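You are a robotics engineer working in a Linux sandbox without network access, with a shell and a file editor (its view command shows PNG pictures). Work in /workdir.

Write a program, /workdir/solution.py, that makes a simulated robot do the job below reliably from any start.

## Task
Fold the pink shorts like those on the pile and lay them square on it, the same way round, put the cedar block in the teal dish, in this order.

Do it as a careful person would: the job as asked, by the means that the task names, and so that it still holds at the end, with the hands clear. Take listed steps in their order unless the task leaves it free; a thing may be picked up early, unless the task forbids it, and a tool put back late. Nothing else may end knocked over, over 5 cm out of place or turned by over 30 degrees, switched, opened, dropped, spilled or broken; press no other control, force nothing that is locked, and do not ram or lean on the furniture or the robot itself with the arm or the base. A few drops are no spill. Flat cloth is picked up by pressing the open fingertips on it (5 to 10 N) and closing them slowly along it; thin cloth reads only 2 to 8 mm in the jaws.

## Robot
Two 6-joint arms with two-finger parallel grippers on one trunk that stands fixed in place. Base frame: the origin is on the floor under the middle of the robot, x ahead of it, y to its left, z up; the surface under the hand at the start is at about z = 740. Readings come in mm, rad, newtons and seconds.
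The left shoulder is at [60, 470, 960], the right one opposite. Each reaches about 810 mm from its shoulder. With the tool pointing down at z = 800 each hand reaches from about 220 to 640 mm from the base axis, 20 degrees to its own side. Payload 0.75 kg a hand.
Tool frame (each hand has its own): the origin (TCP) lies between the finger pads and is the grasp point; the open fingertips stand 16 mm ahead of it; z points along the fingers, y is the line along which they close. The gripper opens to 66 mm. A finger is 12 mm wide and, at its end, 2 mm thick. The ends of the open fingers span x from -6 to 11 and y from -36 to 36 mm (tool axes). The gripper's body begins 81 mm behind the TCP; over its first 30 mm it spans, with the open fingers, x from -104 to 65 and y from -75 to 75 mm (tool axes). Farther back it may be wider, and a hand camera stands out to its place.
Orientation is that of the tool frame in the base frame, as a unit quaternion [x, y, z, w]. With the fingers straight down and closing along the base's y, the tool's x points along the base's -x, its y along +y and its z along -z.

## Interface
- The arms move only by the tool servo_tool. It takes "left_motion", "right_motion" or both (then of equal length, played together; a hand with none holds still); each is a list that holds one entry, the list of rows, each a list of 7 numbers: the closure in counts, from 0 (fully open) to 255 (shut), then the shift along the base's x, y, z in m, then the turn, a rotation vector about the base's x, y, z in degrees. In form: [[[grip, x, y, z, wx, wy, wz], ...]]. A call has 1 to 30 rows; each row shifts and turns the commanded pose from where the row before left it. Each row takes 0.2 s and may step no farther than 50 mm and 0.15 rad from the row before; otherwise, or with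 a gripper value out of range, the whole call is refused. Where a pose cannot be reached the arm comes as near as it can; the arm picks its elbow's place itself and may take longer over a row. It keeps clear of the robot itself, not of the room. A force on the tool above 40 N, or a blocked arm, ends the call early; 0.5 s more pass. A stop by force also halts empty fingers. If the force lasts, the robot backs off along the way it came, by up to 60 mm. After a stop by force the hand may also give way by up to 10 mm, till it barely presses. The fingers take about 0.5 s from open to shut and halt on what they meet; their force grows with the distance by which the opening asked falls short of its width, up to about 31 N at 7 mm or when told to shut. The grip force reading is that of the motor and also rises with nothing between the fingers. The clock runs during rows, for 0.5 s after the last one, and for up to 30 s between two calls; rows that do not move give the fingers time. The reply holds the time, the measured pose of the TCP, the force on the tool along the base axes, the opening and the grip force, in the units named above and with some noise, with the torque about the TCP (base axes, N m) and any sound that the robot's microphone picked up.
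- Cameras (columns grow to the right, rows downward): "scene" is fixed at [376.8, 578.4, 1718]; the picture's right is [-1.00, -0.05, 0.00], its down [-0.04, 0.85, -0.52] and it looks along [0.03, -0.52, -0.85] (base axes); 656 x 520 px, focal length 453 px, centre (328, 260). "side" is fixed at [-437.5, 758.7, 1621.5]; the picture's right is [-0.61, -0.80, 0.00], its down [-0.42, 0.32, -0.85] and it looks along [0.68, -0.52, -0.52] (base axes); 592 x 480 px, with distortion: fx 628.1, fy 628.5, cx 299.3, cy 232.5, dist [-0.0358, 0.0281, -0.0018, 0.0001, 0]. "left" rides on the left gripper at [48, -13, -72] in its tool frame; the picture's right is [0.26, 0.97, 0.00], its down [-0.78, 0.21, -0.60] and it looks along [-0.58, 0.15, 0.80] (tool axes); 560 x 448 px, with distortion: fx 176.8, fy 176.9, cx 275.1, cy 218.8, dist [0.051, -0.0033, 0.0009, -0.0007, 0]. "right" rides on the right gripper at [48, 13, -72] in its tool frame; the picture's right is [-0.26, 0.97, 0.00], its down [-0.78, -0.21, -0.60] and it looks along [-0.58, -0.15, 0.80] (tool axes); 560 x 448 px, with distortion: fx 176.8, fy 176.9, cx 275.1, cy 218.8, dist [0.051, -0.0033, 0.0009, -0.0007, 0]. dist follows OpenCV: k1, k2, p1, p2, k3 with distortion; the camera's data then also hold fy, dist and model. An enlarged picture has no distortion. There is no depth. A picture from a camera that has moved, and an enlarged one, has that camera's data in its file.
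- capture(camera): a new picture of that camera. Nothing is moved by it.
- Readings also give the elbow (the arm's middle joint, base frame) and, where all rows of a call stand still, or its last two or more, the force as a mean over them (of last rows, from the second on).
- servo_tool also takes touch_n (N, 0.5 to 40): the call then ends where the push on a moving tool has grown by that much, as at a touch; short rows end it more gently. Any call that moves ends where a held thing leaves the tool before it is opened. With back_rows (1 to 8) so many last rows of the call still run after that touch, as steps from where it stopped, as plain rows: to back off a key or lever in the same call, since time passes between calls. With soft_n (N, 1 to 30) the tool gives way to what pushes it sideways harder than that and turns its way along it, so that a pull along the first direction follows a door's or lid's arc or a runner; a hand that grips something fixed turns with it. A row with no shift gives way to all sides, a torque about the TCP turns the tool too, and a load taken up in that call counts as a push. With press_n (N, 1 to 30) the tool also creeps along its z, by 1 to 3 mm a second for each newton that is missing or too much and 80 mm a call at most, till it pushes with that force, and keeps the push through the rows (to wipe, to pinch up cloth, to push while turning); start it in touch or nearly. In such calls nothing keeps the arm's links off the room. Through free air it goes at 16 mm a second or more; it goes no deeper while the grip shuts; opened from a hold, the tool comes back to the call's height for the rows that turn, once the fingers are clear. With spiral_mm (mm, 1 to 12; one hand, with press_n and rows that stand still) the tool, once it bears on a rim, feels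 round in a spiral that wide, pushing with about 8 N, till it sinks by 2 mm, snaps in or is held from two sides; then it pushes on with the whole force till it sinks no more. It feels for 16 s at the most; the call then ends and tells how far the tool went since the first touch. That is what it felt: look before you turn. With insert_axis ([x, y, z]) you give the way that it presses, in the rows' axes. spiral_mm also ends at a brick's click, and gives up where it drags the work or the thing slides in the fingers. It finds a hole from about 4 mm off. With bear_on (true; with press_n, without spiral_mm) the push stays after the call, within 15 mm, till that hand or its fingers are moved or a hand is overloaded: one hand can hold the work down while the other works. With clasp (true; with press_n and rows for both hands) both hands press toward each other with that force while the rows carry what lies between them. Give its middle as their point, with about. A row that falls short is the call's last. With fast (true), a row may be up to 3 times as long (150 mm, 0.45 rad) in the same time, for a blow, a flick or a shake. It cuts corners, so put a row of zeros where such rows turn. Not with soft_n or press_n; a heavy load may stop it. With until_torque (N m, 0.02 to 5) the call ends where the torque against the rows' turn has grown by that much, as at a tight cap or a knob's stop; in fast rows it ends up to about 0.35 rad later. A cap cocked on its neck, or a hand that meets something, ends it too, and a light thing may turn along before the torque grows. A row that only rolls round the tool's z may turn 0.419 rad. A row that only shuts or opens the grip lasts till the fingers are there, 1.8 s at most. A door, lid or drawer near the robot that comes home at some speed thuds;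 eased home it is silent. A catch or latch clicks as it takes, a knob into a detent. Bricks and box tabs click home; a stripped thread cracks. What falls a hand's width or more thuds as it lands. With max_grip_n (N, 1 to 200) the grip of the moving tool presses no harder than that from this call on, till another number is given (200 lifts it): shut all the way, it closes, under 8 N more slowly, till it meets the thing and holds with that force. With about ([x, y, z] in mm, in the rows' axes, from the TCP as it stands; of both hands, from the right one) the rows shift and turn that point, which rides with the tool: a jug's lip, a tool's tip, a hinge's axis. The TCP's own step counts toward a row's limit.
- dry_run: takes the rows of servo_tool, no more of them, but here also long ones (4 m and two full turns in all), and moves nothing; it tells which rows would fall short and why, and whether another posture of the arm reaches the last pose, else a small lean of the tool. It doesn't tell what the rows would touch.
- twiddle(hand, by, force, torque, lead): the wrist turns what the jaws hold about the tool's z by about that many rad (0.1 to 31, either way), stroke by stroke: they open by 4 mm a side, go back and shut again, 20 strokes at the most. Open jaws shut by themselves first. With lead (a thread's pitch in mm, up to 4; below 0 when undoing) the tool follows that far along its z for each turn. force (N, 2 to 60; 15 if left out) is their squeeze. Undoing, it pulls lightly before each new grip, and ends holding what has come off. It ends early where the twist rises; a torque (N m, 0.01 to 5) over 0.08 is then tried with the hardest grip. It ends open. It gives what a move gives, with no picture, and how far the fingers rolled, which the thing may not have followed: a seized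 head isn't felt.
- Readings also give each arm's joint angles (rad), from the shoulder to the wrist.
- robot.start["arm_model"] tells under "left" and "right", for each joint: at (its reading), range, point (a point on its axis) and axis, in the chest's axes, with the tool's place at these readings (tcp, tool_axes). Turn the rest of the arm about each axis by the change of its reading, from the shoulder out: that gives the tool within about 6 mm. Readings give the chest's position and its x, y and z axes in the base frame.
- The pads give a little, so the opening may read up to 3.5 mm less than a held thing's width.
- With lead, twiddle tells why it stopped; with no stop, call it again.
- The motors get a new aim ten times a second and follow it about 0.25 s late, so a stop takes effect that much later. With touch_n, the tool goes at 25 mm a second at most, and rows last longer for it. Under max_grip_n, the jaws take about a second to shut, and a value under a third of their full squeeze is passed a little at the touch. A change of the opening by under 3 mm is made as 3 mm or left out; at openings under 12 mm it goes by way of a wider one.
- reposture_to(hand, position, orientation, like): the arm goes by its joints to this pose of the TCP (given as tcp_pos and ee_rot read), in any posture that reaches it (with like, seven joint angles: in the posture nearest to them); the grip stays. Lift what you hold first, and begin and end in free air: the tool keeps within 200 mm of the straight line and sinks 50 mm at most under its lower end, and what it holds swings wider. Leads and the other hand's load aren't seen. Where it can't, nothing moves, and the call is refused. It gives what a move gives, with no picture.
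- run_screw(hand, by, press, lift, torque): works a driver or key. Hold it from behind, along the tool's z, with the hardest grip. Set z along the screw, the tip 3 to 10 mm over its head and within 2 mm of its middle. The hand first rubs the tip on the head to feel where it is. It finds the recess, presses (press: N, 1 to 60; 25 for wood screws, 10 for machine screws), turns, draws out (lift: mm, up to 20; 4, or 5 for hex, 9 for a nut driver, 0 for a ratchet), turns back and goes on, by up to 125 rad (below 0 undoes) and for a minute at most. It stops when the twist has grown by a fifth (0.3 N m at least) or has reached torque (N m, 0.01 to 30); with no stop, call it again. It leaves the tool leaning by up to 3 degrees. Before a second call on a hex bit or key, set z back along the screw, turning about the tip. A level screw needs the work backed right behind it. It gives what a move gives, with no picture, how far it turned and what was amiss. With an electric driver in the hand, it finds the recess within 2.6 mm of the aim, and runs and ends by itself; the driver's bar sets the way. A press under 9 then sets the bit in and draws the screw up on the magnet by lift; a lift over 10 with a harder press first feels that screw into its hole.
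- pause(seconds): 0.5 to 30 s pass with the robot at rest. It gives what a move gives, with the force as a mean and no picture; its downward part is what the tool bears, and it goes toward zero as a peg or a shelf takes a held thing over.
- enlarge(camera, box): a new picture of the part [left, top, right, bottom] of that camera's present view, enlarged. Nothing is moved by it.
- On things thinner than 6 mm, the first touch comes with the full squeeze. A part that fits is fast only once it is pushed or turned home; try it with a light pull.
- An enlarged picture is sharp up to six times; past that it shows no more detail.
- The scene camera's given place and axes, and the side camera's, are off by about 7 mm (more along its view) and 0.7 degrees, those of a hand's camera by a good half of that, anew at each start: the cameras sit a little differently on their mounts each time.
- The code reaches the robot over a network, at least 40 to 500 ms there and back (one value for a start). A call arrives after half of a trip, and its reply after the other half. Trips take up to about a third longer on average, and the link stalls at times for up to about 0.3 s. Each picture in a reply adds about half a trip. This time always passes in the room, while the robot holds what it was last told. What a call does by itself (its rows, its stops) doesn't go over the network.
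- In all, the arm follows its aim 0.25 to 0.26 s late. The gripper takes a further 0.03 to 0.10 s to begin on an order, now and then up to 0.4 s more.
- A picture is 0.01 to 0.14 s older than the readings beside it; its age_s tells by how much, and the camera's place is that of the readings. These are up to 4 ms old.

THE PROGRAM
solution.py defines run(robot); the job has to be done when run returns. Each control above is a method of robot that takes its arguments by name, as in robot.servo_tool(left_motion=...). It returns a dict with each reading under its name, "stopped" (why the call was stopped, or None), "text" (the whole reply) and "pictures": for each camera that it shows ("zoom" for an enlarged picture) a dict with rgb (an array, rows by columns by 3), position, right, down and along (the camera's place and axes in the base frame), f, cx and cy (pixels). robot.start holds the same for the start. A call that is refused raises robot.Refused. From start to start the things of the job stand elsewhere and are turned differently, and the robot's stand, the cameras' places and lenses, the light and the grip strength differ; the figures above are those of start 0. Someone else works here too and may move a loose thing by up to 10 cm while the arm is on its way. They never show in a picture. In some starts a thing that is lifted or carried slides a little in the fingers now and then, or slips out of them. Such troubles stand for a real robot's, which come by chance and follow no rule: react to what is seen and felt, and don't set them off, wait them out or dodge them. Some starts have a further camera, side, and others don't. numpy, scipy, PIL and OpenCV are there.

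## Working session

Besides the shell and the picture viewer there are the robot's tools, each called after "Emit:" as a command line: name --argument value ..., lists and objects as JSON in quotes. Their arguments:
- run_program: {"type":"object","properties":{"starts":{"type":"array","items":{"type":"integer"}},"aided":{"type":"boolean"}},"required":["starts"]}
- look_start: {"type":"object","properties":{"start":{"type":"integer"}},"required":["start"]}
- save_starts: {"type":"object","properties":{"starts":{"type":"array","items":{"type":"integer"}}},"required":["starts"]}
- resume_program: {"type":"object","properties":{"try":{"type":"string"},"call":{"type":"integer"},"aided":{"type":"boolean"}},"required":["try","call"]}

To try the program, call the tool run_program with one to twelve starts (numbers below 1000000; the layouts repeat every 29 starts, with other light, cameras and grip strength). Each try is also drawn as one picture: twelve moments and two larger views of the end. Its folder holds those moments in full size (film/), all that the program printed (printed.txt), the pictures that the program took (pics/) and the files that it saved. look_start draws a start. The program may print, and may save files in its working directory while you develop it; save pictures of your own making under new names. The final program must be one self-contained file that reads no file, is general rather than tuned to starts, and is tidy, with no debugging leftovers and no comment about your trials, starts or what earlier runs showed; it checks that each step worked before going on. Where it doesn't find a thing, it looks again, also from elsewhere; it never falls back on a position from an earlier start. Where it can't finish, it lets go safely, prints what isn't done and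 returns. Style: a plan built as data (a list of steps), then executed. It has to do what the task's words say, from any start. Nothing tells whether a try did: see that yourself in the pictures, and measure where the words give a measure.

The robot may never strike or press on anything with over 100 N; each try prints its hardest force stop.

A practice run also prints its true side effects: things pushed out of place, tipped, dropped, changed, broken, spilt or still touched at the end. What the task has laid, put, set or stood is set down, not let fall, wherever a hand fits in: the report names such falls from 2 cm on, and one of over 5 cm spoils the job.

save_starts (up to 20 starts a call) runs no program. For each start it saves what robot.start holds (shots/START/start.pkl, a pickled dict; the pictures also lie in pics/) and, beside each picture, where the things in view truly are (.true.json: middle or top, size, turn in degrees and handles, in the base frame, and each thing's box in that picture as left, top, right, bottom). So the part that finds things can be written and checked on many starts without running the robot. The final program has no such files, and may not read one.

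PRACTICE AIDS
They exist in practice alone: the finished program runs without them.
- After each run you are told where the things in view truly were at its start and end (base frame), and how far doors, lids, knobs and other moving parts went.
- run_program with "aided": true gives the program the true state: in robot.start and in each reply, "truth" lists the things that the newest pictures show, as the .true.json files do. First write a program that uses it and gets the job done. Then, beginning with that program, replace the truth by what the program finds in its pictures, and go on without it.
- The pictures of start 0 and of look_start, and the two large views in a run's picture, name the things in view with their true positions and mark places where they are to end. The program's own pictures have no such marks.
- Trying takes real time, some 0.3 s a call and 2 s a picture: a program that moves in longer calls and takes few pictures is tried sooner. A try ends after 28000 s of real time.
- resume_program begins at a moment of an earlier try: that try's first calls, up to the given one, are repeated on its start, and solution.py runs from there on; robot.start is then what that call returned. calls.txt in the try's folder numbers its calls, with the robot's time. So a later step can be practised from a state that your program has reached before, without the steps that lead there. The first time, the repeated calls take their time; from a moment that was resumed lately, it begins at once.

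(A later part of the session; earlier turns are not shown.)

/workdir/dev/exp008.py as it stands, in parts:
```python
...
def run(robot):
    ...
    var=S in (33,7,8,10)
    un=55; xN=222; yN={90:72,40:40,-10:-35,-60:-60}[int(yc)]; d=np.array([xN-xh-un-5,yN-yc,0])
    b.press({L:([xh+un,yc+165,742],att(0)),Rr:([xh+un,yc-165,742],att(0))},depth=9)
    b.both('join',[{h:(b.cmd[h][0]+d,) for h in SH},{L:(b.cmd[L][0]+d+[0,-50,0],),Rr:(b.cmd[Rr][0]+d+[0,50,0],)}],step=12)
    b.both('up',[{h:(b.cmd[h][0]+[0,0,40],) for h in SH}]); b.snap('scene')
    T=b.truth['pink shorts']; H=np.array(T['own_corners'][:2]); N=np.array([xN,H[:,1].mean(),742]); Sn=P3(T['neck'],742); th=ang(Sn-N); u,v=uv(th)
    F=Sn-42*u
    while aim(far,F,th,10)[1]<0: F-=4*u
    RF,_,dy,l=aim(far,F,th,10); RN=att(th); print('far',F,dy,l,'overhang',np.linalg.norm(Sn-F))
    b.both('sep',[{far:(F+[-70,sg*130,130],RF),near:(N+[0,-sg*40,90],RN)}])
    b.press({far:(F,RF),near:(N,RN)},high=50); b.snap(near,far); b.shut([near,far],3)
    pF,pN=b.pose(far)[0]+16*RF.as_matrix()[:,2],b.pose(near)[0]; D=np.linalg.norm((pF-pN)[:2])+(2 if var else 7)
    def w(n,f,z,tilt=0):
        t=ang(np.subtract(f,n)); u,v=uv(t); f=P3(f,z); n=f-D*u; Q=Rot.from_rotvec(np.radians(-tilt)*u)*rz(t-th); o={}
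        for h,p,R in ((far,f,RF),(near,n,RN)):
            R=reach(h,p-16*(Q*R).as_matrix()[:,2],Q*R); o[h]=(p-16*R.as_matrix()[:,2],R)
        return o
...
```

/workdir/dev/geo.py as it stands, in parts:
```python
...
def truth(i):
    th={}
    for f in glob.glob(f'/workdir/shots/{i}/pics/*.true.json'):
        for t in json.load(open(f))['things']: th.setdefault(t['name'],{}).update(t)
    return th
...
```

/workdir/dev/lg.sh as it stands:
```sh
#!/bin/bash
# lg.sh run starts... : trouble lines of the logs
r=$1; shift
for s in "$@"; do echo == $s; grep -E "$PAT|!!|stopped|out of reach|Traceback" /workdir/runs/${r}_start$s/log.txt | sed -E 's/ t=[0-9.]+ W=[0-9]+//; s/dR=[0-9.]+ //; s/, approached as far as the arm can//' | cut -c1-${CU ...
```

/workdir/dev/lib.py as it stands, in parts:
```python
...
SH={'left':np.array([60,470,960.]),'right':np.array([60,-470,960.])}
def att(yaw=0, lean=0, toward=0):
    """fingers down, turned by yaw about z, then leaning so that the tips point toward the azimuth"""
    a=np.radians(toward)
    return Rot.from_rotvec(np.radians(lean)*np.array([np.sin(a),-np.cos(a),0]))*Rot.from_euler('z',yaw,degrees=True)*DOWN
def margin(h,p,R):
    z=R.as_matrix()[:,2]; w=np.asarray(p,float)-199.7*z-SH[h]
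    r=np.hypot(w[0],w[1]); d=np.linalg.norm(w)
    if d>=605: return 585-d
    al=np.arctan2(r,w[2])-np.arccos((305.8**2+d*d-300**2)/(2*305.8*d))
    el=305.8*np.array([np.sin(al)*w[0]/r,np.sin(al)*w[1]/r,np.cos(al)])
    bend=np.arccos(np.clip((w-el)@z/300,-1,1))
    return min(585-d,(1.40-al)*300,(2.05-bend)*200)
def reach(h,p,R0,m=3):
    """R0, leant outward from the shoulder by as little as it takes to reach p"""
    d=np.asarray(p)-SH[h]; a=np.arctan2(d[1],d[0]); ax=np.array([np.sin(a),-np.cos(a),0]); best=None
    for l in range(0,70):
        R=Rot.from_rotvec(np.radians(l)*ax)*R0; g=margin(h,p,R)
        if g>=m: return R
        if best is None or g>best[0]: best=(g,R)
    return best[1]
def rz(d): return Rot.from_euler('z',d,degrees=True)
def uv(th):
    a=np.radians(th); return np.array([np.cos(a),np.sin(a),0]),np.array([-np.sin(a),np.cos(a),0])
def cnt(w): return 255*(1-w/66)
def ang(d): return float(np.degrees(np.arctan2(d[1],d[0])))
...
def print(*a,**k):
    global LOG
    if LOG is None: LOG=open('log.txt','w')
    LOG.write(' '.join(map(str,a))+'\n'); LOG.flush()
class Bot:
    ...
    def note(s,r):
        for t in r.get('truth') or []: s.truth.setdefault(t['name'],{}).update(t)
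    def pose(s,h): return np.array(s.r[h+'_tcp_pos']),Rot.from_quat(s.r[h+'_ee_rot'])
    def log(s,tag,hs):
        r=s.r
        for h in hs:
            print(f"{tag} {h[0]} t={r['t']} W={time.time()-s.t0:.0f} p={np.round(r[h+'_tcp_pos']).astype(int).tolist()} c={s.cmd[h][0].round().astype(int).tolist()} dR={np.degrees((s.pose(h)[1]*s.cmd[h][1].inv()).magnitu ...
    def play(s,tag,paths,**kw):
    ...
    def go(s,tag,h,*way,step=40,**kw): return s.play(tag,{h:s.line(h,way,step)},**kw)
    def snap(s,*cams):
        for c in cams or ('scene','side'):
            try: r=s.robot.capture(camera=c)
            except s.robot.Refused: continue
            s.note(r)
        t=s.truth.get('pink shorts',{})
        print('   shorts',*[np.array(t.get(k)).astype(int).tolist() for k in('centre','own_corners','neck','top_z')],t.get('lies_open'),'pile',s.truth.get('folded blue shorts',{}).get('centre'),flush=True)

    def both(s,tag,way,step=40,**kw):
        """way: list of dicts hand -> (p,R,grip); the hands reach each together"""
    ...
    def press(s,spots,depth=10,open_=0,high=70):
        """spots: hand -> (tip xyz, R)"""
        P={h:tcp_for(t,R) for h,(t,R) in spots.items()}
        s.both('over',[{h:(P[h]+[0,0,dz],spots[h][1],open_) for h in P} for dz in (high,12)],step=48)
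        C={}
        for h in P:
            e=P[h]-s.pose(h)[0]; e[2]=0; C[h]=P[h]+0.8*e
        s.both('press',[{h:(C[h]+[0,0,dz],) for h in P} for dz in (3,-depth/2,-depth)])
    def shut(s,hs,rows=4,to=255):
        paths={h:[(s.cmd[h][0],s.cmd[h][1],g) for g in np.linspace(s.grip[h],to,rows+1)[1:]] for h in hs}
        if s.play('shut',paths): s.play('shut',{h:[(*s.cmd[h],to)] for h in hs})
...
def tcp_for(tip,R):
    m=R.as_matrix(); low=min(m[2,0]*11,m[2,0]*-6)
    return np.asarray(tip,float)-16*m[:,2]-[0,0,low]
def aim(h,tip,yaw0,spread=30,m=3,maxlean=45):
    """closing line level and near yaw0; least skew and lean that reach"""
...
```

View /workdir/dev/v.png

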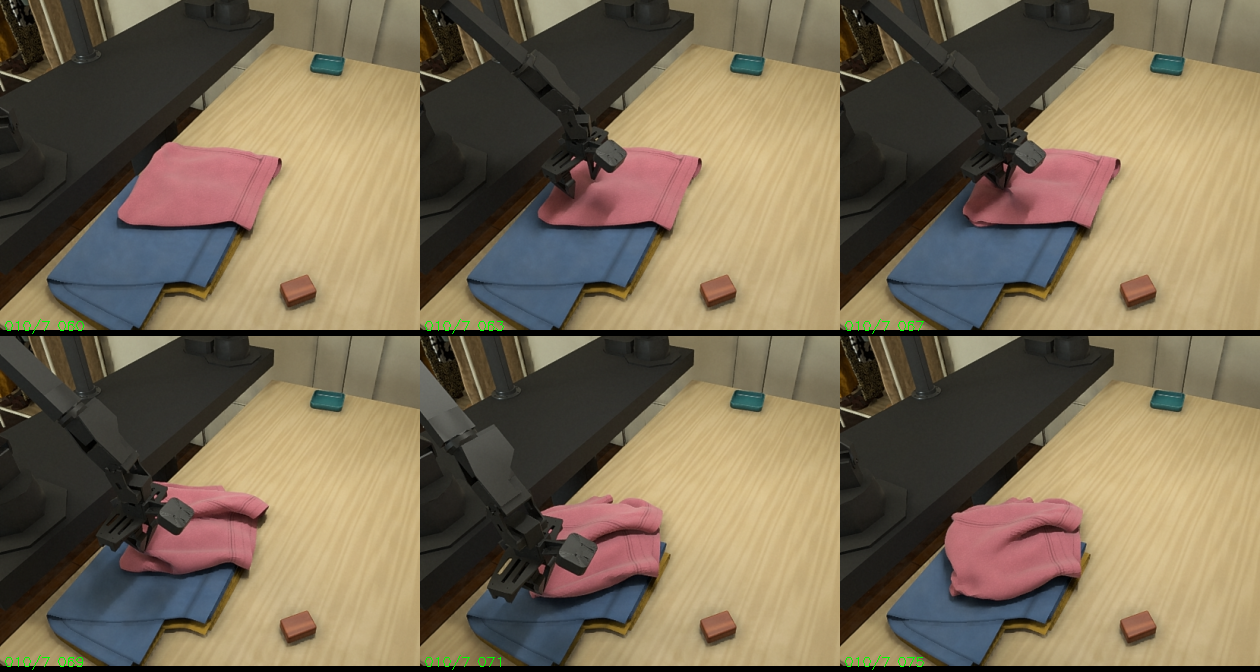

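```bash
cd /workdir; python3 - <<'E'
import sys; sys.path.insert(0,'dev')
from geo import *
print('i xh yc | blue x y yaw | yellow dx dy dyaw | block x y | dish x y | scene cam')
for i in range(29):
    t=truth(i); 
    try:
        s=t['pink shorts']; b=t['folded blue shorts']; y=t['folded yellow shorts']; k=t.get('cedar block',{'centre':[0,0]}); d=t.get('teal dish',{'centre':[0,0]})
        print(i,int(s['own_corners'][0][0]),int(s['neck'][1]),'|',*map(int,b['centre'][:2]),int(b['yaw']+90),'|',int(y['centre'][0]-b['centre'][0]),int(y['centre'][1]-b['centre'][1]),int(y['yaw']-b['yaw']),'|',*map(int,k['centre'][:2]),'|',*map(int,d['centre'][:2]))
    except Exception as e: print(i,list(t),e)
E
```

```text
i xh yc | blue x y yaw | yellow dx dy dyaw | block x y | dish x y | scene cam
0 188 90 | 311 -415 -1 | 6 -5 -3 | 622 -364 | 558 427
1 ['pink shorts', 'cedar block', 'teal dish'] 'folded blue shorts'
2 ['pink shorts', 'cedar block', 'teal dish'] 'folded blue shorts'
3 188 90 | 359 -423 1 | 6 -5 -3 | 638 -433 | 612 424
4 ['pink shorts', 'cedar block', 'teal dish', 'folded blue shorts', 'folded yellow shorts'] 'centre'
5 188 90 | 310 -417 1 | 7 -6 -3 | 659 -393 | 521 498
6 ['pink shorts', 'cedar block', 'teal dish', 'folded blue shorts', 'folded yellow shorts'] 'centre'
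7 238 40 | 367 -443 6 | 6 -5 -3 | 646 -395 | 451 439
8 ['pink shorts', 'cedar block', 'teal dish', 'folded blue shorts'] 'folded yellow shorts'
9 188 -10 | 335 -496 6 | 6 -5 -3 | 594 -419 | 430 363
10 238 -60 | 410 -549 5 | 7 -5 -3 | 615 -551 | 531 336
11 188 40 | 400 -472 -1 | 6 -5 -2 | 639 -344 | 526 395
12 ['pink shorts', 'cedar block', 'teal dish'] 'folded blue shorts'
13 188 40 | 313 -469 0 | 6 -6 -3 | 713 -258 | 604 438
14 188 -10 | 399 -510 6 | 6 -5 -3 | 637 -381 | 447 380
15 238 -60 | 398 -549 5 | 6 -5 -3 | 716 -347 | 614 294
16 188 40 | 386 -445 -2 | 6 -6 -3 | 719 -362 | 621 379
17 238 -60 | 401 -538 2 | 7 -5 -3 | 753 -406 | 595 275
18 ['pink shorts', 'cedar block', 'teal dish'] 'folded blue shorts'
19 238 -60 | 391 -545 7 | 7 -5 -3 | 721 -427 | 585 321
20 188 40 | 316 -457 0 | 6 -6 -2 | 567 -467 | 473 408
21 188 40 | 342 -457 10 | 7 -5 -3 | 719 -252 | 638 364
22 188 90 | 356 -413 -1 | 6 -5 -2 | 702 -274 | 619 453
23 ['pink shorts', 'cedar block', 'teal dish', 'folded blue shorts', 'folded yellow shorts'] 'centre'
24 ['pink shorts', 'cedar block', 'teal dish', 'folded blue shorts', 'folded yellow shorts'] 'centre'
25 ['pink shorts', 'cedar block', 'teal dish'] 'folded blue shorts'
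26 ['pink shorts', 'cedar block', 'teal dish', 'folded blue shorts'] 'folded yellow shorts'
27 ['pink shorts', 'cedar block', 'teal dish', 'folded blue shorts', 'folded yellow shorts'] 'centre'
28 ['pink shorts', 'cedar block', 'teal dish', 'folded blue shorts'] 'folded yellow shorts'
```

```bash
cd /workdir; cat > solution.py <<'E'
import sys; sys.path.insert(0,'/workdir/dev')
from lib import *
L,Rr='left','right'
def P3(p,z): return np.array([p[0],p[1],z],float)
def run(robot):
    b=Bot(robot)
    def look(tag):
        b.note(robot.capture(camera='right'))
        b.note(robot.capture(camera='scene'))
        B,Y=b.truth['folded blue shorts'],b.truth.get('folded yellow shorts',{})
        print('PILE',tag,B.get('centre'),B.get('yaw'),Y.get('centre'),Y.get('yaw')); return np.array(B['centre']),B['yaw']+90
    b.go('in',Rr,([330,-470,1000],att(0),0))
    c,t=look('start')
    d={3:4,7:10,33:16,19:22}[b.start]
    for sh in ([50,0,0],[-50,10,0]):
        b.press({Rr:(P3(c,772),att(0))},depth=d,high=40)
        b.go('drag',Rr,(b.cmd[Rr][0]+sh,),step=10)
        b.go('up',Rr,(b.cmd[Rr][0]+[0,0,150],)); c,t=look('drag%s'%sh)
    u,v=uv(t)
    e=c+(139+25)*u
    R=att(t,8,t+180)
    b.go('over',Rr,(P3(e,850),R),(P3(e,765),)); b.go('push',Rr,(P3(e-60*u,765),),step=10)
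    b.go('up',Rr,(P3(e-45*u,765),),(P3(e-45*u,900),)); c,t=look('push -u 35')
    u,v=uv(t); e=c-(158+25)*v; R=att(t+90,8,t+90)
    b.go('over',Rr,(P3(e,850),R),(P3(e,765),)); b.go('push',Rr,(P3(e+55*v,765),),step=10)
    b.go('up',Rr,(P3(e+40*v,765),),(P3(e+40*v,900),)); c,t=look('push +v 30')
E
```

```text
(no output)
```

Emit:
run_program --starts '[3,7,33,19]' --aided true

```text
start 3: the program ran to its end; ended at 37 s after 25 calls; force stops 0; side effects: fs pile was pushed out of place; picture: runs/011_start3/film.png
truly, at the start (base frame, mm): pink shorts middle [426.0, 90.0, 743.0], its own corners (two of the hem, then the upper outer ends) [[188.0, -227.0, 746.0], [188.0, 407.0, 746.0], [668.0, 289.0, 746.0], [667.0, -105.0, 750.0]], the middle of its top edge [668.0, 90.0, 743.0], 100% lying open; cedar block middle [638.0, -433.0, 751.0], turned -116.0 degrees; teal dish top [612.0, 424.0, 744.0], turned -82.0 degrees; folded blue shorts middle [359.0, -423.0, 764.0], turned -89.0 degrees; folded yellow shorts middle [365.0, -428.0, 748.0], turned -92.0 degrees; teal dish middle [612.0, 424.0, 751.0], turned -82.0 degrees
truly, at the end (base frame, mm): pink shorts middle [426.0, 90.0, 743.0], its own corners (two of the hem, then the upper outer ends) [[188.0, -227.0, 746.0], [188.0, 407.0, 746.0], [668.0, 289.0, 746.0], [667.0, -105.0, 750.0]], the middle of its top edge [668.0, 90.0, 743.0], 100% lying open; cedar block middle [638.0, -433.0, 751.0], turned -116.0 degrees; teal dish top [612.0, 424.0, 744.0], turned -82.0 degrees; folded blue shorts middle [294.0, -393.0, 764.0], turned -81.0 degrees; folded yellow shorts middle [303.0, -398.0, 748.0], turned -84.0 degrees; teal dish middle [612.0, 424.0, 751.0], turned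 -82.0 degrees

start 7: the program ran to its end; ended at 32 s after 25 calls; force stops 0; side effects: fs pile was pushed out of place; picture: runs/011_start7/film.png
truly, at the start (base frame, mm): pink shorts middle [476.0, 40.0, 743.0], its own corners (two of the hem, then the upper outer ends) [[238.0, -277.0, 746.0], [238.0, 357.0, 746.0], [718.0, 239.0, 746.0], [717.0, -155.0, 750.0]], the middle of its top edge [718.0, 40.0, 743.0], 100% lying open; cedar block middle [646.0, -395.0, 751.0], turned -134.0 degrees; teal dish top [451.0, 439.0, 744.0], turned -82.0 degrees; teal dish middle [451.0, 439.0, 751.0], turned -82.0 degrees; folded blue shorts middle [367.0, -443.0, 764.0], turned -84.0 degrees; folded yellow shorts middle [373.0, -448.0, 748.0], turned -87.0 degrees
truly, at the end (base frame, mm): pink shorts middle [476.0, 41.0, 743.0], its own corners (two of the hem, then the upper outer ends) [[240.0, -270.0, 742.0], [238.0, 358.0, 745.0], [718.0, 239.0, 746.0], [717.0, -156.0, 749.0]], the middle of its top edge [718.0, 40.0, 743.0], 100% lying open; cedar block middle [646.0, -395.0, 751.0], turned -134.0 degrees; teal dish top [451.0, 439.0, 744.0], turned -82.0 degrees; folded blue shorts middle [304.0, -413.0, 764.0], turned -76.0 degrees; folded yellow shorts middle [311.0, -417.0, 748.0], turned -78.0 degrees; teal dish middle [451.0, 439.0, 751.0], turned -82.0 degrees

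start 33: the program ran to its end; ended at 27 s after 25 calls; force stops 2, the hardest at 43 N; side effects: fs pile was pushed out of place; picture: runs/011_start33/film.png
truly, at the start (base frame, mm): pink shorts middle [476.0, 90.0, 743.0], its own corners (two of the hem, then the upper outer ends) [[238.0, -227.0, 746.0], [238.0, 407.0, 746.0], [718.0, 289.0, 746.0], [717.0, -105.0, 750.0]], the middle of its top edge [718.0, 90.0, 743.0], 100% lying open; cedar block middle [651.0, -271.0, 751.0], turned -57.0 degrees; teal dish top [627.0, 440.0, 744.0], turned -99.0 degrees; folded blue shorts middle [407.0, -418.0, 764.0], turned -89.0 degrees; folded yellow shorts middle [414.0, -424.0, 748.0], turned -91.0 degrees; teal dish middle [627.0, 440.0, 751.0], turned -99.0 degrees
truly, at the end (base frame, mm): pink shorts middle [476.0, 90.0, 743.0], its own corners (two of the hem, then the upper outer ends) [[238.0, -227.0, 746.0], [238.0, 407.0, 746.0], [718.0, 289.0, 746.0], [717.0, -105.0, 750.0]], the middle of its top edge [718.0, 90.0, 743.0], 100% lying open; cedar block middle [651.0, -271.0, 751.0], turned -57.0 degrees; teal dish top [627.0, 440.0, 744.0], turned -99.0 degrees; folded blue shorts middle [343.0, -386.0, 764.0], turned -83.0 degrees; folded yellow shorts middle [346.0, -393.0, 748.0], turned -86.0 degrees; teal dish middle [627.0, 440.0, 751.0], turned -99.0 degrees

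start 19: the program ran to its end; ended at 29 s after 25 calls; force stops 2, the hardest at 40 N; side effects: fs pile was pushed out of place; picture: runs/011_start19/film.png
truly, at the start (base frame, mm): pink shorts middle [476.0, -60.0, 743.0], its own corners (two of the hem, then the upper outer ends) [[238.0, -377.0, 746.0], [238.0, 257.0, 746.0], [718.0, 139.0, 746.0], [717.0, -255.0, 750.0]], the middle of its top edge [718.0, -60.0, 743.0], 100% lying open; cedar block middle [721.0, -427.0, 751.0], turned -169.0 degrees; teal dish top [585.0, 321.0, 744.0], turned -84.0 degrees; folded blue shorts middle [391.0, -545.0, 764.0], turned -83.0 degrees; folded yellow shorts middle [398.0, -550.0, 748.0], turned -86.0 degrees; teal dish middle [585.0, 321.0, 751.0], turned -84.0 degrees
truly, at the end (base frame, mm): pink shorts middle [476.0, -60.0, 742.0], its own corners (two of the hem, then the upper outer ends) [[240.0, -377.0, 743.0], [238.0, 258.0, 745.0], [718.0, 139.0, 746.0], [717.0, -255.0, 749.0]], the middle of its top edge [718.0, -60.0, 743.0], 100% lying open; cedar block middle [721.0, -427.0, 751.0], turned -169.0 degrees; teal dish top [585.0, 321.0, 744.0], turned -84.0 degrees; folded blue shorts middle [335.0, -522.0, 764.0], turned -74.0 degrees; folded yellow shorts middle [342.0, -526.0, 748.0], turned -77.0 degrees; teal dish middle [585.0, 321.0, 751.0], turned -84.0 degrees
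```

```bash
cd /workdir; for s in 3 7 33 19; do echo == $s; grep -E '^(PILE|press|drag|push)' runs/011_start$s/log.txt | sed -E 's/ t=[0-9.]+ W=[0-9]+//; s/dR=[0-9.]+ //; s/ w=.*g=[0-9.]+//' | cut -c1-130; done
```

```text
== 3
PILE start [359.0, -423.0, 764.0] -89.0 [365.0, -428.0, 748.0] -92.0
press r p=[360, -422, 792] c=[359, -423, 784] F=[2, 0, 4]  
drag r p=[404, -422, 789] c=[409, -423, 784] F=[-8, -1, 2]  
PILE drag[50, 0, 0] [360.0, -422.0, 764.0] -90.0 [366.0, -428.0, 748.0] -92.0
press r p=[360, -421, 792] c=[360, -422, 784] F=[2, 2, 5]  
drag r p=[309, -413, 788] c=[310, -412, 784] F=[9, 1, -5]  
PILE drag[-50, 10, 0] [357.0, -422.0, 764.0] -89.0 [365.0, -428.0, 748.0] -92.0
push r p=[459, -422, 763] c=[461, -420, 765] F=[12, 2, -6]  
PILE push -u 35 [303.0, -426.0, 764.0] -82.0 [311.0, -431.0, 748.0] -85.0
push r p=[321, -557, 769] c=[321, -553, 765] F=[8, -7, -4]  
PILE push +v 30 [294.0, -393.0, 764.0] -81.0 [303.0, -398.0, 748.0] -84.0
== 7
PILE start [367.0, -443.0, 764.0] -84.0 [373.0, -448.0, 748.0] -87.0
press r p=[367, -442, 787] c=[367, -441, 778] F=[1, -1, 7]  
drag r p=[409, -441, 784] c=[417, -441, 778] F=[-15, -1, 11]  
PILE drag[50, 0, 0] [401.0, -442.0, 764.0] -83.0 [408.0, -446.0, 748.0] -86.0
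press r p=[402, -442, 788] c=[401, -442, 778] F=[3, 1, 4]  
drag r p=[358, -434, 786] c=[351, -432, 778] F=[13, -1, 1]  
PILE drag[-50, 10, 0] [363.0, -434.0, 764.0] -85.0 [370.0, -439.0, 748.0] -88.0
push r p=[466, -424, 764] c=[467, -425, 765] F=[14, 2, -6]  
PILE push -u 35 [314.0, -445.0, 764.0] -77.0 [321.0, -449.0, 748.0] -80.0
push r p=[343, -574, 768] c=[343, -570, 765] F=[9, -7, -3]  
PILE push +v 30 [304.0, -413.0, 764.0] -76.0 [311.0, -417.0, 748.0] -78.0
== 33
PILE start [407.0, -418.0, 764.0] -89.0 [414.0, -424.0, 748.0] -91.0
press r p=[408, -417, 784] c=[407, -415, 772] F=[-5, -2, 22]  
drag r p=[418, -416, 786] c=[418, -416, 786] F=[12, 2, 2] stopped in row 3 (right hand): the force on the tool passed its limit at
PILE drag[50, 0, 0] [416.0, -417.0, 764.0] -88.0 [414.0, -424.0, 748.0] -91.0
press r p=[413, -417, 784] c=[413, -417, 784] F=[-3, 0, 6] stopped in row 3 (right hand): the force on the tool passed its limit a
drag r p=[370, -411, 786] c=[363, -407, 784] F=[11, 0, 1]  
PILE drag[-50, 10, 0] [396.0, -412.0, 764.0] -87.0 [399.0, -420.0, 748.0] -91.0
push r p=[503, -410, 758] c=[500, -407, 765] F=[16, 2, -2]  
PILE push -u 35 [351.0, -423.0, 764.0] -85.0 [354.0, -431.0, 748.0] -88.0
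push r p=[362, -554, 763] c=[362, -551, 765] F=[7, -6, -5]  
PILE push +v 30 [343.0, -386.0, 764.0] -83.0 [346.0, -393.0, 748.0] -86.0
== 19
PILE start [391.0, -545.0, 764.0] -83.0 [398.0, -550.0, 748.0] -86.0
press r p=[393, -545, 785] c=[393, -545, 785] F=[-2, 0, 5] stopped in row 3 (right hand): the force on the tool passed its limit a
drag r p=[439, -548, 785] c=[443, -545, 785] F=[-15, 0, 10]  
PILE drag[50, 0, 0] [429.0, -547.0, 764.0] -84.0 [435.0, -552.0, 748.0] -87.0
press r p=[432, -548, 785] c=[432, -548, 785] F=[1, 0, 4] stopped in row 3 (right hand): the force on the tool passed its limit at
drag r p=[387, -539, 787] c=[382, -538, 785] F=[11, -2, 0]  
PILE drag[-50, 10, 0] [391.0, -539.0, 764.0] -82.0 [397.0, -543.0, 748.0] -85.0
push r p=[496, -521, 758] c=[494, -525, 765] F=[16, -1, -4]  
PILE push -u 35 [347.0, -557.0, 764.0] -75.0 [354.0, -561.0, 748.0] -78.0
push r p=[378, -686, 760] c=[380, -681, 765] F=[9, -10, -6]  
PILE push +v 30 [335.0, -522.0, 764.0] -74.0 [342.0, -526.0, 748.0] -77.0
```

```bash
cd /workdir; cat > solution.py <<'E'
import sys; sys.path.insert(0,'/workdir/dev')
from lib import *
L,Rr='left','right'
def P3(p,z): return np.array([p[0],p[1],z],float)
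def about(u,deg): return Rot.from_rotvec(np.radians(deg)*np.asarray(u))
def zax(R): return R.as_matrix()[:,2]
def least(h,tip,R,axis,lo=0,hi=80,m=8):
    best=None
    for a in np.arange(lo,hi+np.sign(hi-lo),np.sign(hi-lo)*2):
        Q=about(axis,a)*R; g=margin(h,tip-16*zax(Q),Q)
        if g>=m: return Q
        if best is None or g>best[0]: best=(g,Q)
    return reach(h,tip-16*zax(best[1]),best[1])
class Stop(Exception): pass
def shorts(b):
    T=b.truth['pink shorts']; return np.array(T['own_corners']),P3(T['neck'],742)
def pile(b):
    b.note(b.robot.capture(camera='right')); b.note(b.robot.capture(camera='scene'))
    B=b.truth['folded blue shorts']; Y=b.truth.get('folded yellow shorts',{}); print('PILE',B['centre'],B['yaw']+90,Y.get('centre'),Y.get('yaw'))
    return np.array(B['centre']),B['yaw']+90
def tip(b,h): return b.pose(h)[0]+16*zax(b.pose(h)[1])
def held(b,hs):
    if any(b.r[h+'_grip_width']<1 for h in hs): raise Stop('empty')
UN,UF=62,432
def join(b):
    C,S=shorts(b); xh,yc=C[0][0],S[1]
    xN=232 if xh>200 else 228
    for th in range(0,20):
        F=np.array([xN,yc,742])+(UF-UN)*uv(th)[0]
        if aim(L,F,th,10,8,39)[1]>=8: break
    print('theta',th,F); u,v=uv(th); N=np.array([xN,yc,742.]); up=85; R=att(0,16,180)
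    b.press({L:([xh+up,yc+155,742],R),Rr:([xh+up,yc-155,742],R)},depth=9)
    off={h:b.cmd[h][0]-[xh+up,yc+s*155,742] for h,s in((L,1),(Rr,-1))}
    b.both('join',[{h:(N+(up-UN)*u+s*w*v+off[h],rz(th)*R) for h,s in((L,1),(Rr,-1))} for w in(150,112)],step=12)
    b.both('up',[{h:(b.cmd[h][0]+[15,0,40],) for h in SH}]); b.snap('scene')
    return N
def halve(b,N):
    C,S=shorts(b); th=ang(S-N); u,v=uv(th); H=C[:2].mean(0); print('H',H,'N',N,'th',th)
    F=S-(480-UF)*u
    while aim(L,F,th,15,3)[1]<0: F-=4*u
    RF,_,dy,l=aim(L,F,th,15,3); RN=att(th,16,th+180); print('far',F,dy,l,'overhang',np.linalg.norm(S-F))
    b.both('sep',[{L:(F+[-70,130,130],RF),Rr:(N+[15,-40,90],RN)}])
    b.press({L:(F,RF),Rr:(N,RN)},high=50); b.snap(Rr,L); b.shut([Rr,L],3); held(b,SH)
    D=np.linalg.norm(tip(b,L)-tip(b,Rr))+4
    def w(n,f,rl=0,rr=0,pitch=0):
        n=np.array(n,float); d=np.array(f,float)-n; f=n+D*d/np.linalg.norm(d); t=ang(d); u,v=uv(t)
        Q=about(v,-np.degrees(np.arcsin((f-n)[2]/D))*pitch)*rz(t-th)
        QL=least(L,f,Q*RF,u,-rl,-80); QR=least(Rr,n,Q*RN,u,-rr,60)
        return {L:(f-16*zax(QL),QL),Rr:(n-16*zax(QR),QR)}
    b.both('lift',[w(P3(N+[10,0,0],800),P3(F,800))],step=25); b.snap(Rr,'scene')
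    dish=b.truth['teal dish']['centre']; yF=min(195,dish[1]-110)
    An,Af=np.array([265,-130,1075.]),np.array([605,-15,1000.]); Bn,Bf=np.array([255,165,752.]),np.array([620,yF,752.])
    M=lambda s,t:(P3(An+(Bn-An)*s,(An+(Bn-An)*t)[2]),P3(Af+(Bf-Af)*s,(Af+(Bf-Af)*t)[2]))
    b.both('lift',[w(P3(N+[25,0,0],920),P3(F,900)),w(P3(N+[30,0,0],1075),P3(F,1000)),w(An,Af,20,20)],step=35); b.snap('scene'); held(b,SH)
    b.both('lay',[w(*M(0,.1),20,20),w(*M(.25,.25),25,20),w(*M(.6,.58),25,15),w(*M(.92,.88),25,0),w(Bn,Bf,20,0)],step=30); b.snap('scene')
    th1=ang(Bf-Bn); u,v=uv(th1)
    b.shut([L,Rr],1,cnt(36))
    b.both('sweep',[{h:(b.cmd[h][0]+v*12+[0,0,12],reach(h,b.cmd[h][0]+v*12,b.cmd[h][1])) for h in SH},{h:(b.cmd[h][0]+[0,0,110],reach(h,b.cmd[h][0]+[0,0,110],b.cmd[h][1])) for h in SH}])
    b.both('off',[{L:([400,300,1050],att(0),0),Rr:([300,-420,1000],att(0),0)}]); b.snap('scene',L)
    return th1
def push(b,goal,yaw,side):
    c,t=pile(b); u,v=uv(t); d=(goal-c)*[1,1,0]; n=-side*v; dist=np.linalg.norm(d); e=d/dist
    al=np.clip((e@u)/max(e@n,0.3)*158,-70,70); R=att(t-90,22 if side>0 else 12,t-side*90)
    loc=-al*u+side*(158+(5 if side<0 else 0)+2)*v
    T=lambda p,R:tcp_for(P3(p,746),R)
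    b.go('over',Rr,(T(c+loc+side*25*v,R)+[0,0,110],R,0),(T(c+loc+side*25*v,R)+[0,0,15],))
    z=b.pose(Rr)[0][2]-b.cmd[Rr][0][2]; dz=np.array([0,0,-z*0.7])
    Q=rz(yaw-t); end=goal+Q.apply(loc)
    b.go('push',Rr,(T(c+loc+side*20*v,R)+dz,),(T(c+loc,R)+dz,),(T(end,Q*R)+dz,Q*R),step=20)
    b.go('up',Rr,(b.cmd[Rr][0]+side*20*v+[0,0,10],),(b.cmd[Rr][0]+side*25*v+[0,0,120],),([300,-400,1020],att(0)))
    return pile(b)
def cross(b,th1,c,pt):
    C,S=shorts(b); W=C[2:].mean(0); print('th1',th1,ang(S-W)-90,ang(S-C[:2].mean(0))-33.4); u,v=uv(th1)
    pu,pv=uv(pt); corner=c-139*pu+158*pv; kv,cv=40,240
    K=S-274*u-kv*v; Cc=S-274*u-cv*v
    RK=att(th1-90,20,th1-90); RC=aim(Rr,Cc,th1-90,0)[0]
    b.both('sep',[{L:(K+[0,130,130],RK),Rr:(Cc+[-20,-110,130],RC)}])
    b.press({L:(K,RK),Rr:(Cc,RC)},high=50); b.snap(L,Rr); b.shut([L,Rr],3); b.snap('scene'); held(b,SH)
    D=np.linalg.norm(tip(b,L)-tip(b,Rr))+4
    def w(k,t,pitch=0):
        u,v=uv(t); Q=about(v,-pitch)*rz(t-th1); QL=reach(L,k-16*zax(Q*RK),Q*RK,12); QR=reach(Rr,k-D*v-16*zax(Q*RC),Q*RC)
        return {L:(k-16*zax(QL),QL),Rr:(k-D*v-16*zax(QR),QR)}
    at=lambda a,z:P3(corner+a*pu-(kv-8)*pv,z)
    b.both('lift2',[w(P3(K,800),th1),w(P3(K,1070),th1,20),w(at(255,1075),pt,35)],step=35); b.snap(); held(b,SH)
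    b.both('lay2',[w(at(255,1040),pt,35),w(at(190,990),pt,35),w(at(120,925),pt,25)],step=30); b.snap('scene')
    b.both('lay2',[w(at(25,825),pt,5),w(at(5,792),pt,0)],step=30); b.snap('scene')
    b.shut([L,Rr],1,cnt(40))
    b.both('up',[{L:(b.cmd[L][0]+[0,60,70],),Rr:(b.cmd[Rr][0]+[0,0,100],)}])
    b.both('off',[{L:([300,420,1000],att(0),0),Rr:([280,-330,1080],att(0),0)}]); b.snap('scene',Rr)
    report(b)
def report(b):
    c,pt=pile(b); pu,pv=uv(pt); corner=c-139*pu+158*pv; C,S=shorts(b); T=b.truth['pink shorts']
    f=lambda p:[round((p-corner)@pu),round((p-corner)@pv),round(p[2])]
    print('RESULT hems',f(C[0]),f(C[1]),'waist',f(C[2]),f(C[3]),'S',f(np.array(T['neck'])),{k:T[k] for k in T if k in('size','top_z','yaw')})
def run(robot):
    b=Bot(robot); c0,t0=pile(b)
    try:
        N=join(b); th1=halve(b,N)
        pt=8; pu,pv=uv(pt); c,t=push(b,np.array([252,-150,764])+139*pu-158*pv,pt,-1)
        cross(b,th1,c,t)
        push(b,c0,t0,1); b.go('off',Rr,([280,-560,1080],)); b.snap('scene',Rr); report(b)
    except Stop as e: print('STOP',e); b.snap()
E
python3 -c "
import solution"
```

```text
(no output)
```

Emit:
run_program --starts '[33,3,7,28,37,10]' --aided true

```text
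start 33: the program ran to its end; ended at 16 s after 15 calls; force stops 0; side effects: none; picture: runs/012_start33/film.png
truly, at the start (base frame, mm): pink shorts middle [476.0, 90.0, 743.0], its own corners (two of the hem, then the upper outer ends) [[238.0, -227.0, 746.0], [238.0, 407.0, 746.0], [718.0, 289.0, 746.0], [717.0, -105.0, 750.0]], the middle of its top edge [718.0, 90.0, 743.0], 100% lying open; cedar block middle [651.0, -271.0, 751.0], turned -57.0 degrees; teal dish top [627.0, 440.0, 744.0], turned -99.0 degrees; folded blue shorts middle [407.0, -418.0, 764.0], turned -89.0 degrees; folded yellow shorts middle [414.0, -424.0, 748.0], turned -91.0 degrees; teal dish middle [627.0, 440.0, 751.0], turned -99.0 degrees
truly, at the end (base frame, mm): pink shorts middle [418.0, 93.0, 742.0], its own corners (two of the hem, then the upper outer ends) [[172.0, -174.0, 727.0], [169.0, 354.0, 717.0], [649.0, 296.0, 745.0], [657.0, -100.0, 749.0]], the middle of its top edge [664.0, 97.0, 743.0], 96% lying open; cedar block middle [651.0, -271.0, 751.0], turned -57.0 degrees; teal dish top [627.0, 440.0, 744.0], turned -99.0 degrees; teal dish middle [627.0, 440.0, 751.0], turned -99.0 degrees

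start 3: the program ran to its end; ended at 24 s after 15 calls; force stops 0; side effects: fs shorts is still touched; picture: runs/012_start3/film.png
truly, at the start (base frame, mm): pink shorts middle [426.0, 90.0, 743.0], its own corners (two of the hem, then the upper outer ends) [[188.0, -227.0, 746.0], [188.0, 407.0, 746.0], [668.0, 289.0, 746.0], [667.0, -105.0, 750.0]], the middle of its top edge [668.0, 90.0, 743.0], 100% lying open; cedar block middle [638.0, -433.0, 751.0], turned -116.0 degrees; teal dish top [612.0, 424.0, 744.0], turned -82.0 degrees; folded blue shorts middle [359.0, -423.0, 764.0], turned -89.0 degrees; folded yellow shorts middle [365.0, -428.0, 748.0], turned -92.0 degrees; teal dish middle [612.0, 424.0, 751.0], turned -82.0 degrees
truly, at the end (base frame, mm): pink shorts middle [408.0, 89.0, 742.0], its own corners (two of the hem, then the upper outer ends) [[161.0, -184.0, 742.0], [155.0, 361.0, 743.0], [640.0, 292.0, 745.0], [649.0, -103.0, 749.0]], the middle of its top edge [654.0, 93.0, 743.0], 97% lying open; cedar block middle [638.0, -433.0, 751.0], turned -116.0 degrees; teal dish top [612.0, 424.0, 744.0], turned -82.0 degrees; teal dish middle [612.0, 424.0, 751.0], turned -82.0 degrees

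start 7: the program ran to its end; ended at 94 s after 66 calls; force stops 0; side effects: none; picture: runs/012_start7/film.png
truly, at the start (base frame, mm): pink shorts middle [476.0, 40.0, 743.0], its own corners (two of the hem, then the upper outer ends) [[238.0, -277.0, 746.0], [238.0, 357.0, 746.0], [718.0, 239.0, 746.0], [717.0, -155.0, 750.0]], the middle of its top edge [718.0, 40.0, 743.0], 100% lying open; cedar block middle [646.0, -395.0, 751.0], turned -134.0 degrees; teal dish top [451.0, 439.0, 744.0], turned -82.0 degrees; teal dish middle [451.0, 439.0, 751.0], turned -82.0 degrees; folded blue shorts middle [367.0, -443.0, 764.0], turned -84.0 degrees; folded yellow shorts middle [373.0, -448.0, 748.0], turned -87.0 degrees
truly, at the end (base frame, mm): pink shorts middle [321.0, -366.0, 780.0], its own corners (two of the hem, then the upper outer ends) [[405.0, -514.0, 776.0], [434.0, -382.0, 788.0], [407.0, -329.0, 773.0], [467.0, -425.0, 781.0]], the middle of its top edge [454.0, -241.0, 755.0], 30% lying open; cedar block middle [646.0, -395.0, 751.0], turned -134.0 degrees; teal dish top [451.0, 439.0, 744.0], turned -82.0 degrees; teal dish middle [451.0, 439.0, 751.0], turned -82.0 degrees; folded blue shorts middle [376.0, -445.0, 764.0], turned -82.0 degrees; folded yellow shorts middle [384.0, -445.0, 748.0], turned -84.0 degrees

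start 28: the program ran to its end; ended at 86 s after 65 calls; force stops 0; side effects: none; picture: runs/012_start28/film.png
truly, at the start (base frame, mm): pink shorts middle [426.0, 40.0, 743.0], its own corners (two of the hem, then the upper outer ends) [[188.0, -277.0, 746.0], [188.0, 357.0, 746.0], [668.0, 239.0, 746.0], [667.0, -155.0, 750.0]], the middle of its top edge [668.0, 40.0, 743.0], 100% lying open; cedar block middle [655.0, -400.0, 751.0], turned 0.0 degrees; teal dish top [550.0, 409.0, 744.0], turned -112.0 degrees; folded blue shorts middle [406.0, -473.0, 764.0], turned -90.0 degrees; teal dish middle [550.0, 409.0, 751.0], turned -112.0 degrees
truly, at the end (base frame, mm): pink shorts middle [398.0, -377.0, 775.0], its own corners (two of the hem, then the upper outer ends) [[392.0, -561.0, 773.0], [484.0, -209.0, 741.0], [518.0, -265.0, 741.0], [554.0, -488.0, 781.0]], the middle of its top edge [535.0, -298.0, 789.0], 39% lying open; cedar block middle [655.0, -400.0, 751.0], turned 0.0 degrees; teal dish top [550.0, 409.0, 744.0], turned -112.0 degrees; folded blue shorts middle [409.0, -469.0, 764.0], turned -88.0 degrees; teal dish middle [550.0, 409.0, 751.0], turned -112.0 degrees; folded yellow shorts middle [416.0, -469.0, 748.0], turned -91.0 degrees

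start 37: the program crashed; ended at 1 s after 2 calls; force stops 0; side effects: none; picture: runs/012_start37/film.png
truly, at the start (base frame, mm): pink shorts middle [426.0, -10.0, 743.0], its own corners (two of the hem, then the upper outer ends) [[188.0, -327.0, 746.0], [188.0, 307.0, 746.0], [668.0, 189.0, 746.0], [667.0, -205.0, 750.0]], the middle of its top edge [668.0, -10.0, 743.0], 100% lying open; cedar block middle [614.0, -477.0, 751.0], turned 45.0 degrees; teal dish top [555.0, 341.0, 744.0], turned -103.0 degrees; teal dish middle [555.0, 341.0, 751.0], turned -103.0 degrees
truly, at the end (base frame, mm): pink shorts middle [426.0, -10.0, 743.0], its own corners (two of the hem, then the upper outer ends) [[188.0, -327.0, 746.0], [188.0, 307.0, 746.0], [668.0, 189.0, 746.0], [667.0, -205.0, 750.0]], the middle of its top edge [668.0, -10.0, 743.0], 100% lying open; cedar block middle [614.0, -477.0, 751.0], turned 45.0 degrees; teal dish top [555.0, 341.0, 744.0], turned -103.0 degrees; teal dish middle [555.0, 341.0, 751.0], turned -103.0 degrees
Traceback (most recent call last):
  File "solution.py", line 96, in run
    b=Bot(robot); c0,t0=pile(b)
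                        ~~~~^^^
  File "solution.py", line 19, in pile
    B=b.truth['folded blue shorts']; Y=b.truth.get('folded yellow shorts',{}); print('PILE',B['centre'],B['yaw']+90,Y.get('centre'),Y.get('yaw'))
      ~~~~~~~^^^^^^^^^^^^^^^^^^^^^^
KeyError: 'folded blue shorts'

start 10: the program ran to its end; ended at 57 s after 41 calls; force stops 0; side effects: fs pile was pushed out of place; fs shorts is still touched; picture: runs/012_start10/film.png
truly, at the start (base frame, mm): pink shorts middle [476.0, -60.0, 743.0], its own corners (two of the hem, then the upper outer ends) [[238.0, -377.0, 746.0], [238.0, 257.0, 746.0], [718.0, 139.0, 746.0], [717.0, -255.0, 750.0]], the middle of its top edge [718.0, -60.0, 743.0], 100% lying open; cedar block middle [615.0, -551.0, 751.0], turned 141.0 degrees; teal dish top [531.0, 336.0, 744.0], turned -76.0 degrees; folded blue shorts middle [410.0, -549.0, 764.0], turned -85.0 degrees; folded yellow shorts middle [417.0, -554.0, 748.0], turned -88.0 degrees; teal dish middle [531.0, 336.0, 751.0], turned -76.0 degrees
truly, at the end (base frame, mm): pink shorts middle [421.0, 58.0, 748.0], its own corners (two of the hem, then the upper outer ends) [[216.0, 2.0, 741.0], [260.0, 40.0, 741.0], [636.0, -8.0, 742.0], [653.0, -10.0, 752.0]], the middle of its top edge [635.0, 179.0, 762.0], 44% lying open; cedar block middle [615.0, -551.0, 751.0], turned 141.0 degrees; teal dish top [531.0, 336.0, 744.0], turned -76.0 degrees; folded blue shorts middle [390.0, -354.0, 764.0], turned -74.0 degrees; teal dish middle [531.0, 336.0, 751.0], turned -76.0 degrees; folded yellow shorts middle [404.0, -391.0, 748.0], turned -80.0 degrees
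```

```bash
cd /workdir; cp solution.py dev/exp012.py; PAT='^(far|shut|STOP|theta|th1|PILE|RESULT)' CUT=130 N=22 dev/lg.sh 012 7 28 10;  PAT='^(far|shut|STOP|theta|press)' CUT=130 N=12 dev/lg.sh 012 33 3; python3 dev/mv.py scene 4 350 012_start7:2,3,4,5,6,7,8,9,10,11,12,13 012_start28:2,3,4,5,6,7,8,9,10,11,12,13
```

```text
== 7
PILE [367.0, -443.0, 764.0] 6.0 [373.0, -448.0, 748.0] -87.0
theta 1 [601.94364721  46.45739038 742.        ]
far [611.03799596  55.09050569 742.        ] -5 42 overhang 48.000000000000036
shut r p=[239, 45, 760] c=[237, 45, 749] F=[-1, -3, 10] w=4.3 g=7.8  
shut l p=[607, 54, 761] c=[603, 53, 751] F=[2, -2, 8] w=4.5 g=33.1  
shut l p=[627, 192, 765] c=[630, 201, 763] F=[-1, 0, 4] w=36.1 g=0.2  
shut r p=[259, 157, 770] c=[260, 156, 764] F=[-5, -10, 7] w=35.6 g=0.0  
PILE [367.0, -443.0, 764.0] 6.0 [373.0, -448.0, 748.0] -87.0
PILE [380.0, -289.0, 764.0] 12.0 [388.0, -293.0, 748.0] -81.0
th1 4.69868051729944 -4.255237961999214 -6.438363848816543
shut l p=[417, 132, 759] c=[417, 132, 759] F=[0, 1, 2] w=21.4 g=4.3 stopped in row 2 (left hand): the held thing left the tool; th
shut r p=[431, -65, 758] c=[431, -65, 758] F=[4, 4, 3] w=21.1 g=1.1 stopped in row 2 (left hand): the held thing left the tool; th
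shut l p=[417, 131, 759] c=[417, 132, 759] F=[0, 1, 2] w=8.7 g=31.6  
shut r p=[432, -64, 759] c=[431, -65, 758] F=[-4, -6, 2] w=8.1 g=20.1  
shut l p=[229, -180, 803] c=[221, -185, 806] F=[-2, 6, 0] w=39.6 g=0.0  
shut r p=[268, -379, 819] c=[263, -384, 808] F=[1, 0, 4] w=39.6 g=0.1  
PILE [380.0, -289.0, 764.0] 12.0 [388.0, -293.0, 748.0] -81.0
RESULT hems [158, -228, 776] [208, -106, 787] waist [188, -47, 773] [231, -161, 781] S [253, 26, 765] {'top_z': 810.0}
PILE [380.0, -289.0, 764.0] 12.0 [388.0, -293.0, 748.0] -81.0
PILE [376.0, -445.0, 764.0] 8.0 [384.0, -445.0, 748.0] -84.0
PILE [376.0, -445.0, 764.0] 8.0 [384.0, -445.0, 748.0] -84.0
RESULT hems [158, -230, 776] [205, -104, 788] waist [186, -47, 773] [232, -151, 781] S [245, 33, 755] {'top_z': 810.0}
== 28
PILE [406.0, -473.0, 764.0] 0.0 None None
theta 0 [598.  40. 742.]
far [604.  40. 742.] -5 45 overhang 48.0
shut r p=[234, 44, 755] c=[233, 44, 749] F=[1, 2, 9] w=6.2 g=13.0  
shut l p=[600, 41, 761] c=[596, 40, 751] F=[-7, 9, 11] w=4.3 g=29.8  
shut l p=[624, 193, 764] c=[628, 200, 762] F=[-4, 0, 7] w=35.9 g=0.1  
shut r p=[258, 150, 761] c=[260, 156, 764] F=[-1, -1, 0] w=35.9 g=0.0  
PILE [406.0, -473.0, 764.0] 0.0 [412.0, -478.0, 748.0] -93.0
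PILE [397.0, -291.0, 764.0] 14.0 [404.0, -295.0, 748.0] -78.0
th1 4.69868051729944 2.3579059707169137 1.078692737872018
shut l p=[421, 141, 761] c=[417, 142, 751] F=[-1, 2, 13] w=8.6 g=16.6  
shut r p=[437, -56, 756] c=[434, -56, 748] F=[-1, -2, 10] w=5.5 g=6.0  
shut l p=[235, -189, 802] c=[234, -192, 805] F=[1, -5, 4] w=40.2 g=0.0  
shut r p=[285, -390, 814] c=[284, -392, 808] F=[0, -1, 4] w=39.8 g=0.1  
PILE [397.0, -291.0, 764.0] 14.0 [404.0, -295.0, 748.0] -78.0
RESULT hems [120, -247, 773] [227, 103, 741] waist [257, 37, 741] [283, -194, 781] S [275, -6, 793] {'top_z': 811.0}
PILE [397.0, -291.0, 764.0] 14.0 [404.0, -295.0, 748.0] -78.0
PILE [409.0, -469.0, 764.0] 2.0 [416.0, -469.0, 748.0] -91.0
PILE [409.0, -469.0, 764.0] 2.0 [416.0, -469.0, 748.0] -91.0
RESULT hems [119, -249, 773] [223, 99, 741] waist [255, 42, 741] [283, -182, 781] S [271, 8, 789] {'top_z': 807.0}
== 10
PILE [410.0, -549.0, 764.0] 5.0 [417.0, -554.0, 748.0] -88.0
theta 19 [581.84187297  60.46021715 742.        ]
far [581.60925551  25.67157499 742.        ] -15 45 overhang 55.999999999999915
shut r p=[238, -54, 760] c=[236, -55, 749] F=[1, 1, 14] w=7.5 g=9.4  
shut l p=[576, 24, 757] c=[573, 22, 751] F=[-1, 0, 6] w=4.2 g=27.5  
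lay l p=[604, 142, 835] c=[604, 142, 835] F=[0, -1, 2] w=3.9 g=28.0  left hand out of reach: row 13 (row 13: joint 6 at its end (1
lay r p=[264, 93, 842] c=[260, 156, 764] F=[-2, -4, 2] w=3.6 g=27.3  left hand out of reach: row 13 (row 13: joint 6 at its end (1
shut l p=[604, 144, 834] c=[604, 142, 835] F=[0, 0, 3] w=36.0 g=0.0  
shut r p=[264, 95, 842] c=[260, 156, 764] F=[-2, -3, 3] w=35.7 g=0.1  
PILE [410.0, -549.0, 764.0] 5.0 [417.0, -554.0, 748.0] -88.0
PILE [390.0, -354.0, 764.0] 16.0 [404.0, -391.0, 748.0] -80.0
th1 4.69868051729944 -3.613880752003638 -13.47071758581145
shut l p=[395, 110, 763] c=[390, 111, 751] F=[-5, 4, 14] w=11.4 g=26.1  
shut r p=[407, -102, 826] c=[405, -42, 748] F=[4, 4, 1] w=0.0 g=21.9  
STOP empty
== 33
theta 0 [602.  90. 742.]
press l p=[324, 247, 758] c=[328, 242, 750] F=[-7, 5, 10] w=66.0 g=0.1  
press r p=[328, -63, 760] c=[329, -62, 750] F=[-8, -9, 15] w=65.8 g=0.0  
far [616.0063002   96.22232431 742.        ] 0 33 overhang 48.000000000000014
   !! reach over right [236.  90. 809.] -23
   !! reach over right [236.  90. 771.] -22
over l p=[604, 98, 806] c=[607, 96, 773] F=[-15, 12, 3] w=66.0 g=0.0  right hand out of reach: row 4 (row 4: joint 2 at its end (1
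over r p=[239, 80, 808] c=[239, 80, 808] F=[-6, -16, 1] w=66.0 g=0.0  right hand out of reach: row 4 (row 4: joint 2 at its end (1
   !! reach press right [235.  98. 762.] -32
   !! reach press right [235.  98. 754.] -32
   !! reach press right [235.  98. 749.] -32
press l p=[605, 97, 803] c=[610, 95, 751] F=[-15, 13, 4] w=66.0 g=0.0  right hand out of reach: row 1 (row 1: joint 2 at its end (
== 3
theta 0 [598.  90. 742.]
press l p=[278, 244, 760] c=[277, 245, 750] F=[0, 2, 15] w=65.8 g=0.1  
press r p=[277, -65, 760] c=[278, -65, 750] F=[0, 0, 12] w=66.0 g=0.0  
far [606.00211584  93.54931564 742.        ] 0 30 overhang 47.99999999999996
   !! reach over right [232.  90. 809.] -21
   !! reach over right [232.  90. 771.] -34
   !! reach press right [231.  93. 762.] -22
   !! reach press right [231.  93. 754.] -22
   !! reach press right [231.  93. 749.] -23
press l p=[598, 92, 761] c=[602, 92, 751] F=[-16, 14, 6] w=66.0 g=0.0  right hand out of reach: row 1 (row 1: joint 2 at its end (
press r p=[233, 85, 770] c=[233, 85, 770] F=[3, 8, 2] w=66.0 g=0.0  right hand out of reach: row 1 (row 1: joint 2 at its end (1 i
shut r p=[232, 84, 766] c=[233, 85, 770] F=[-4, -9, 1] w=0.0 g=25.1  
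```

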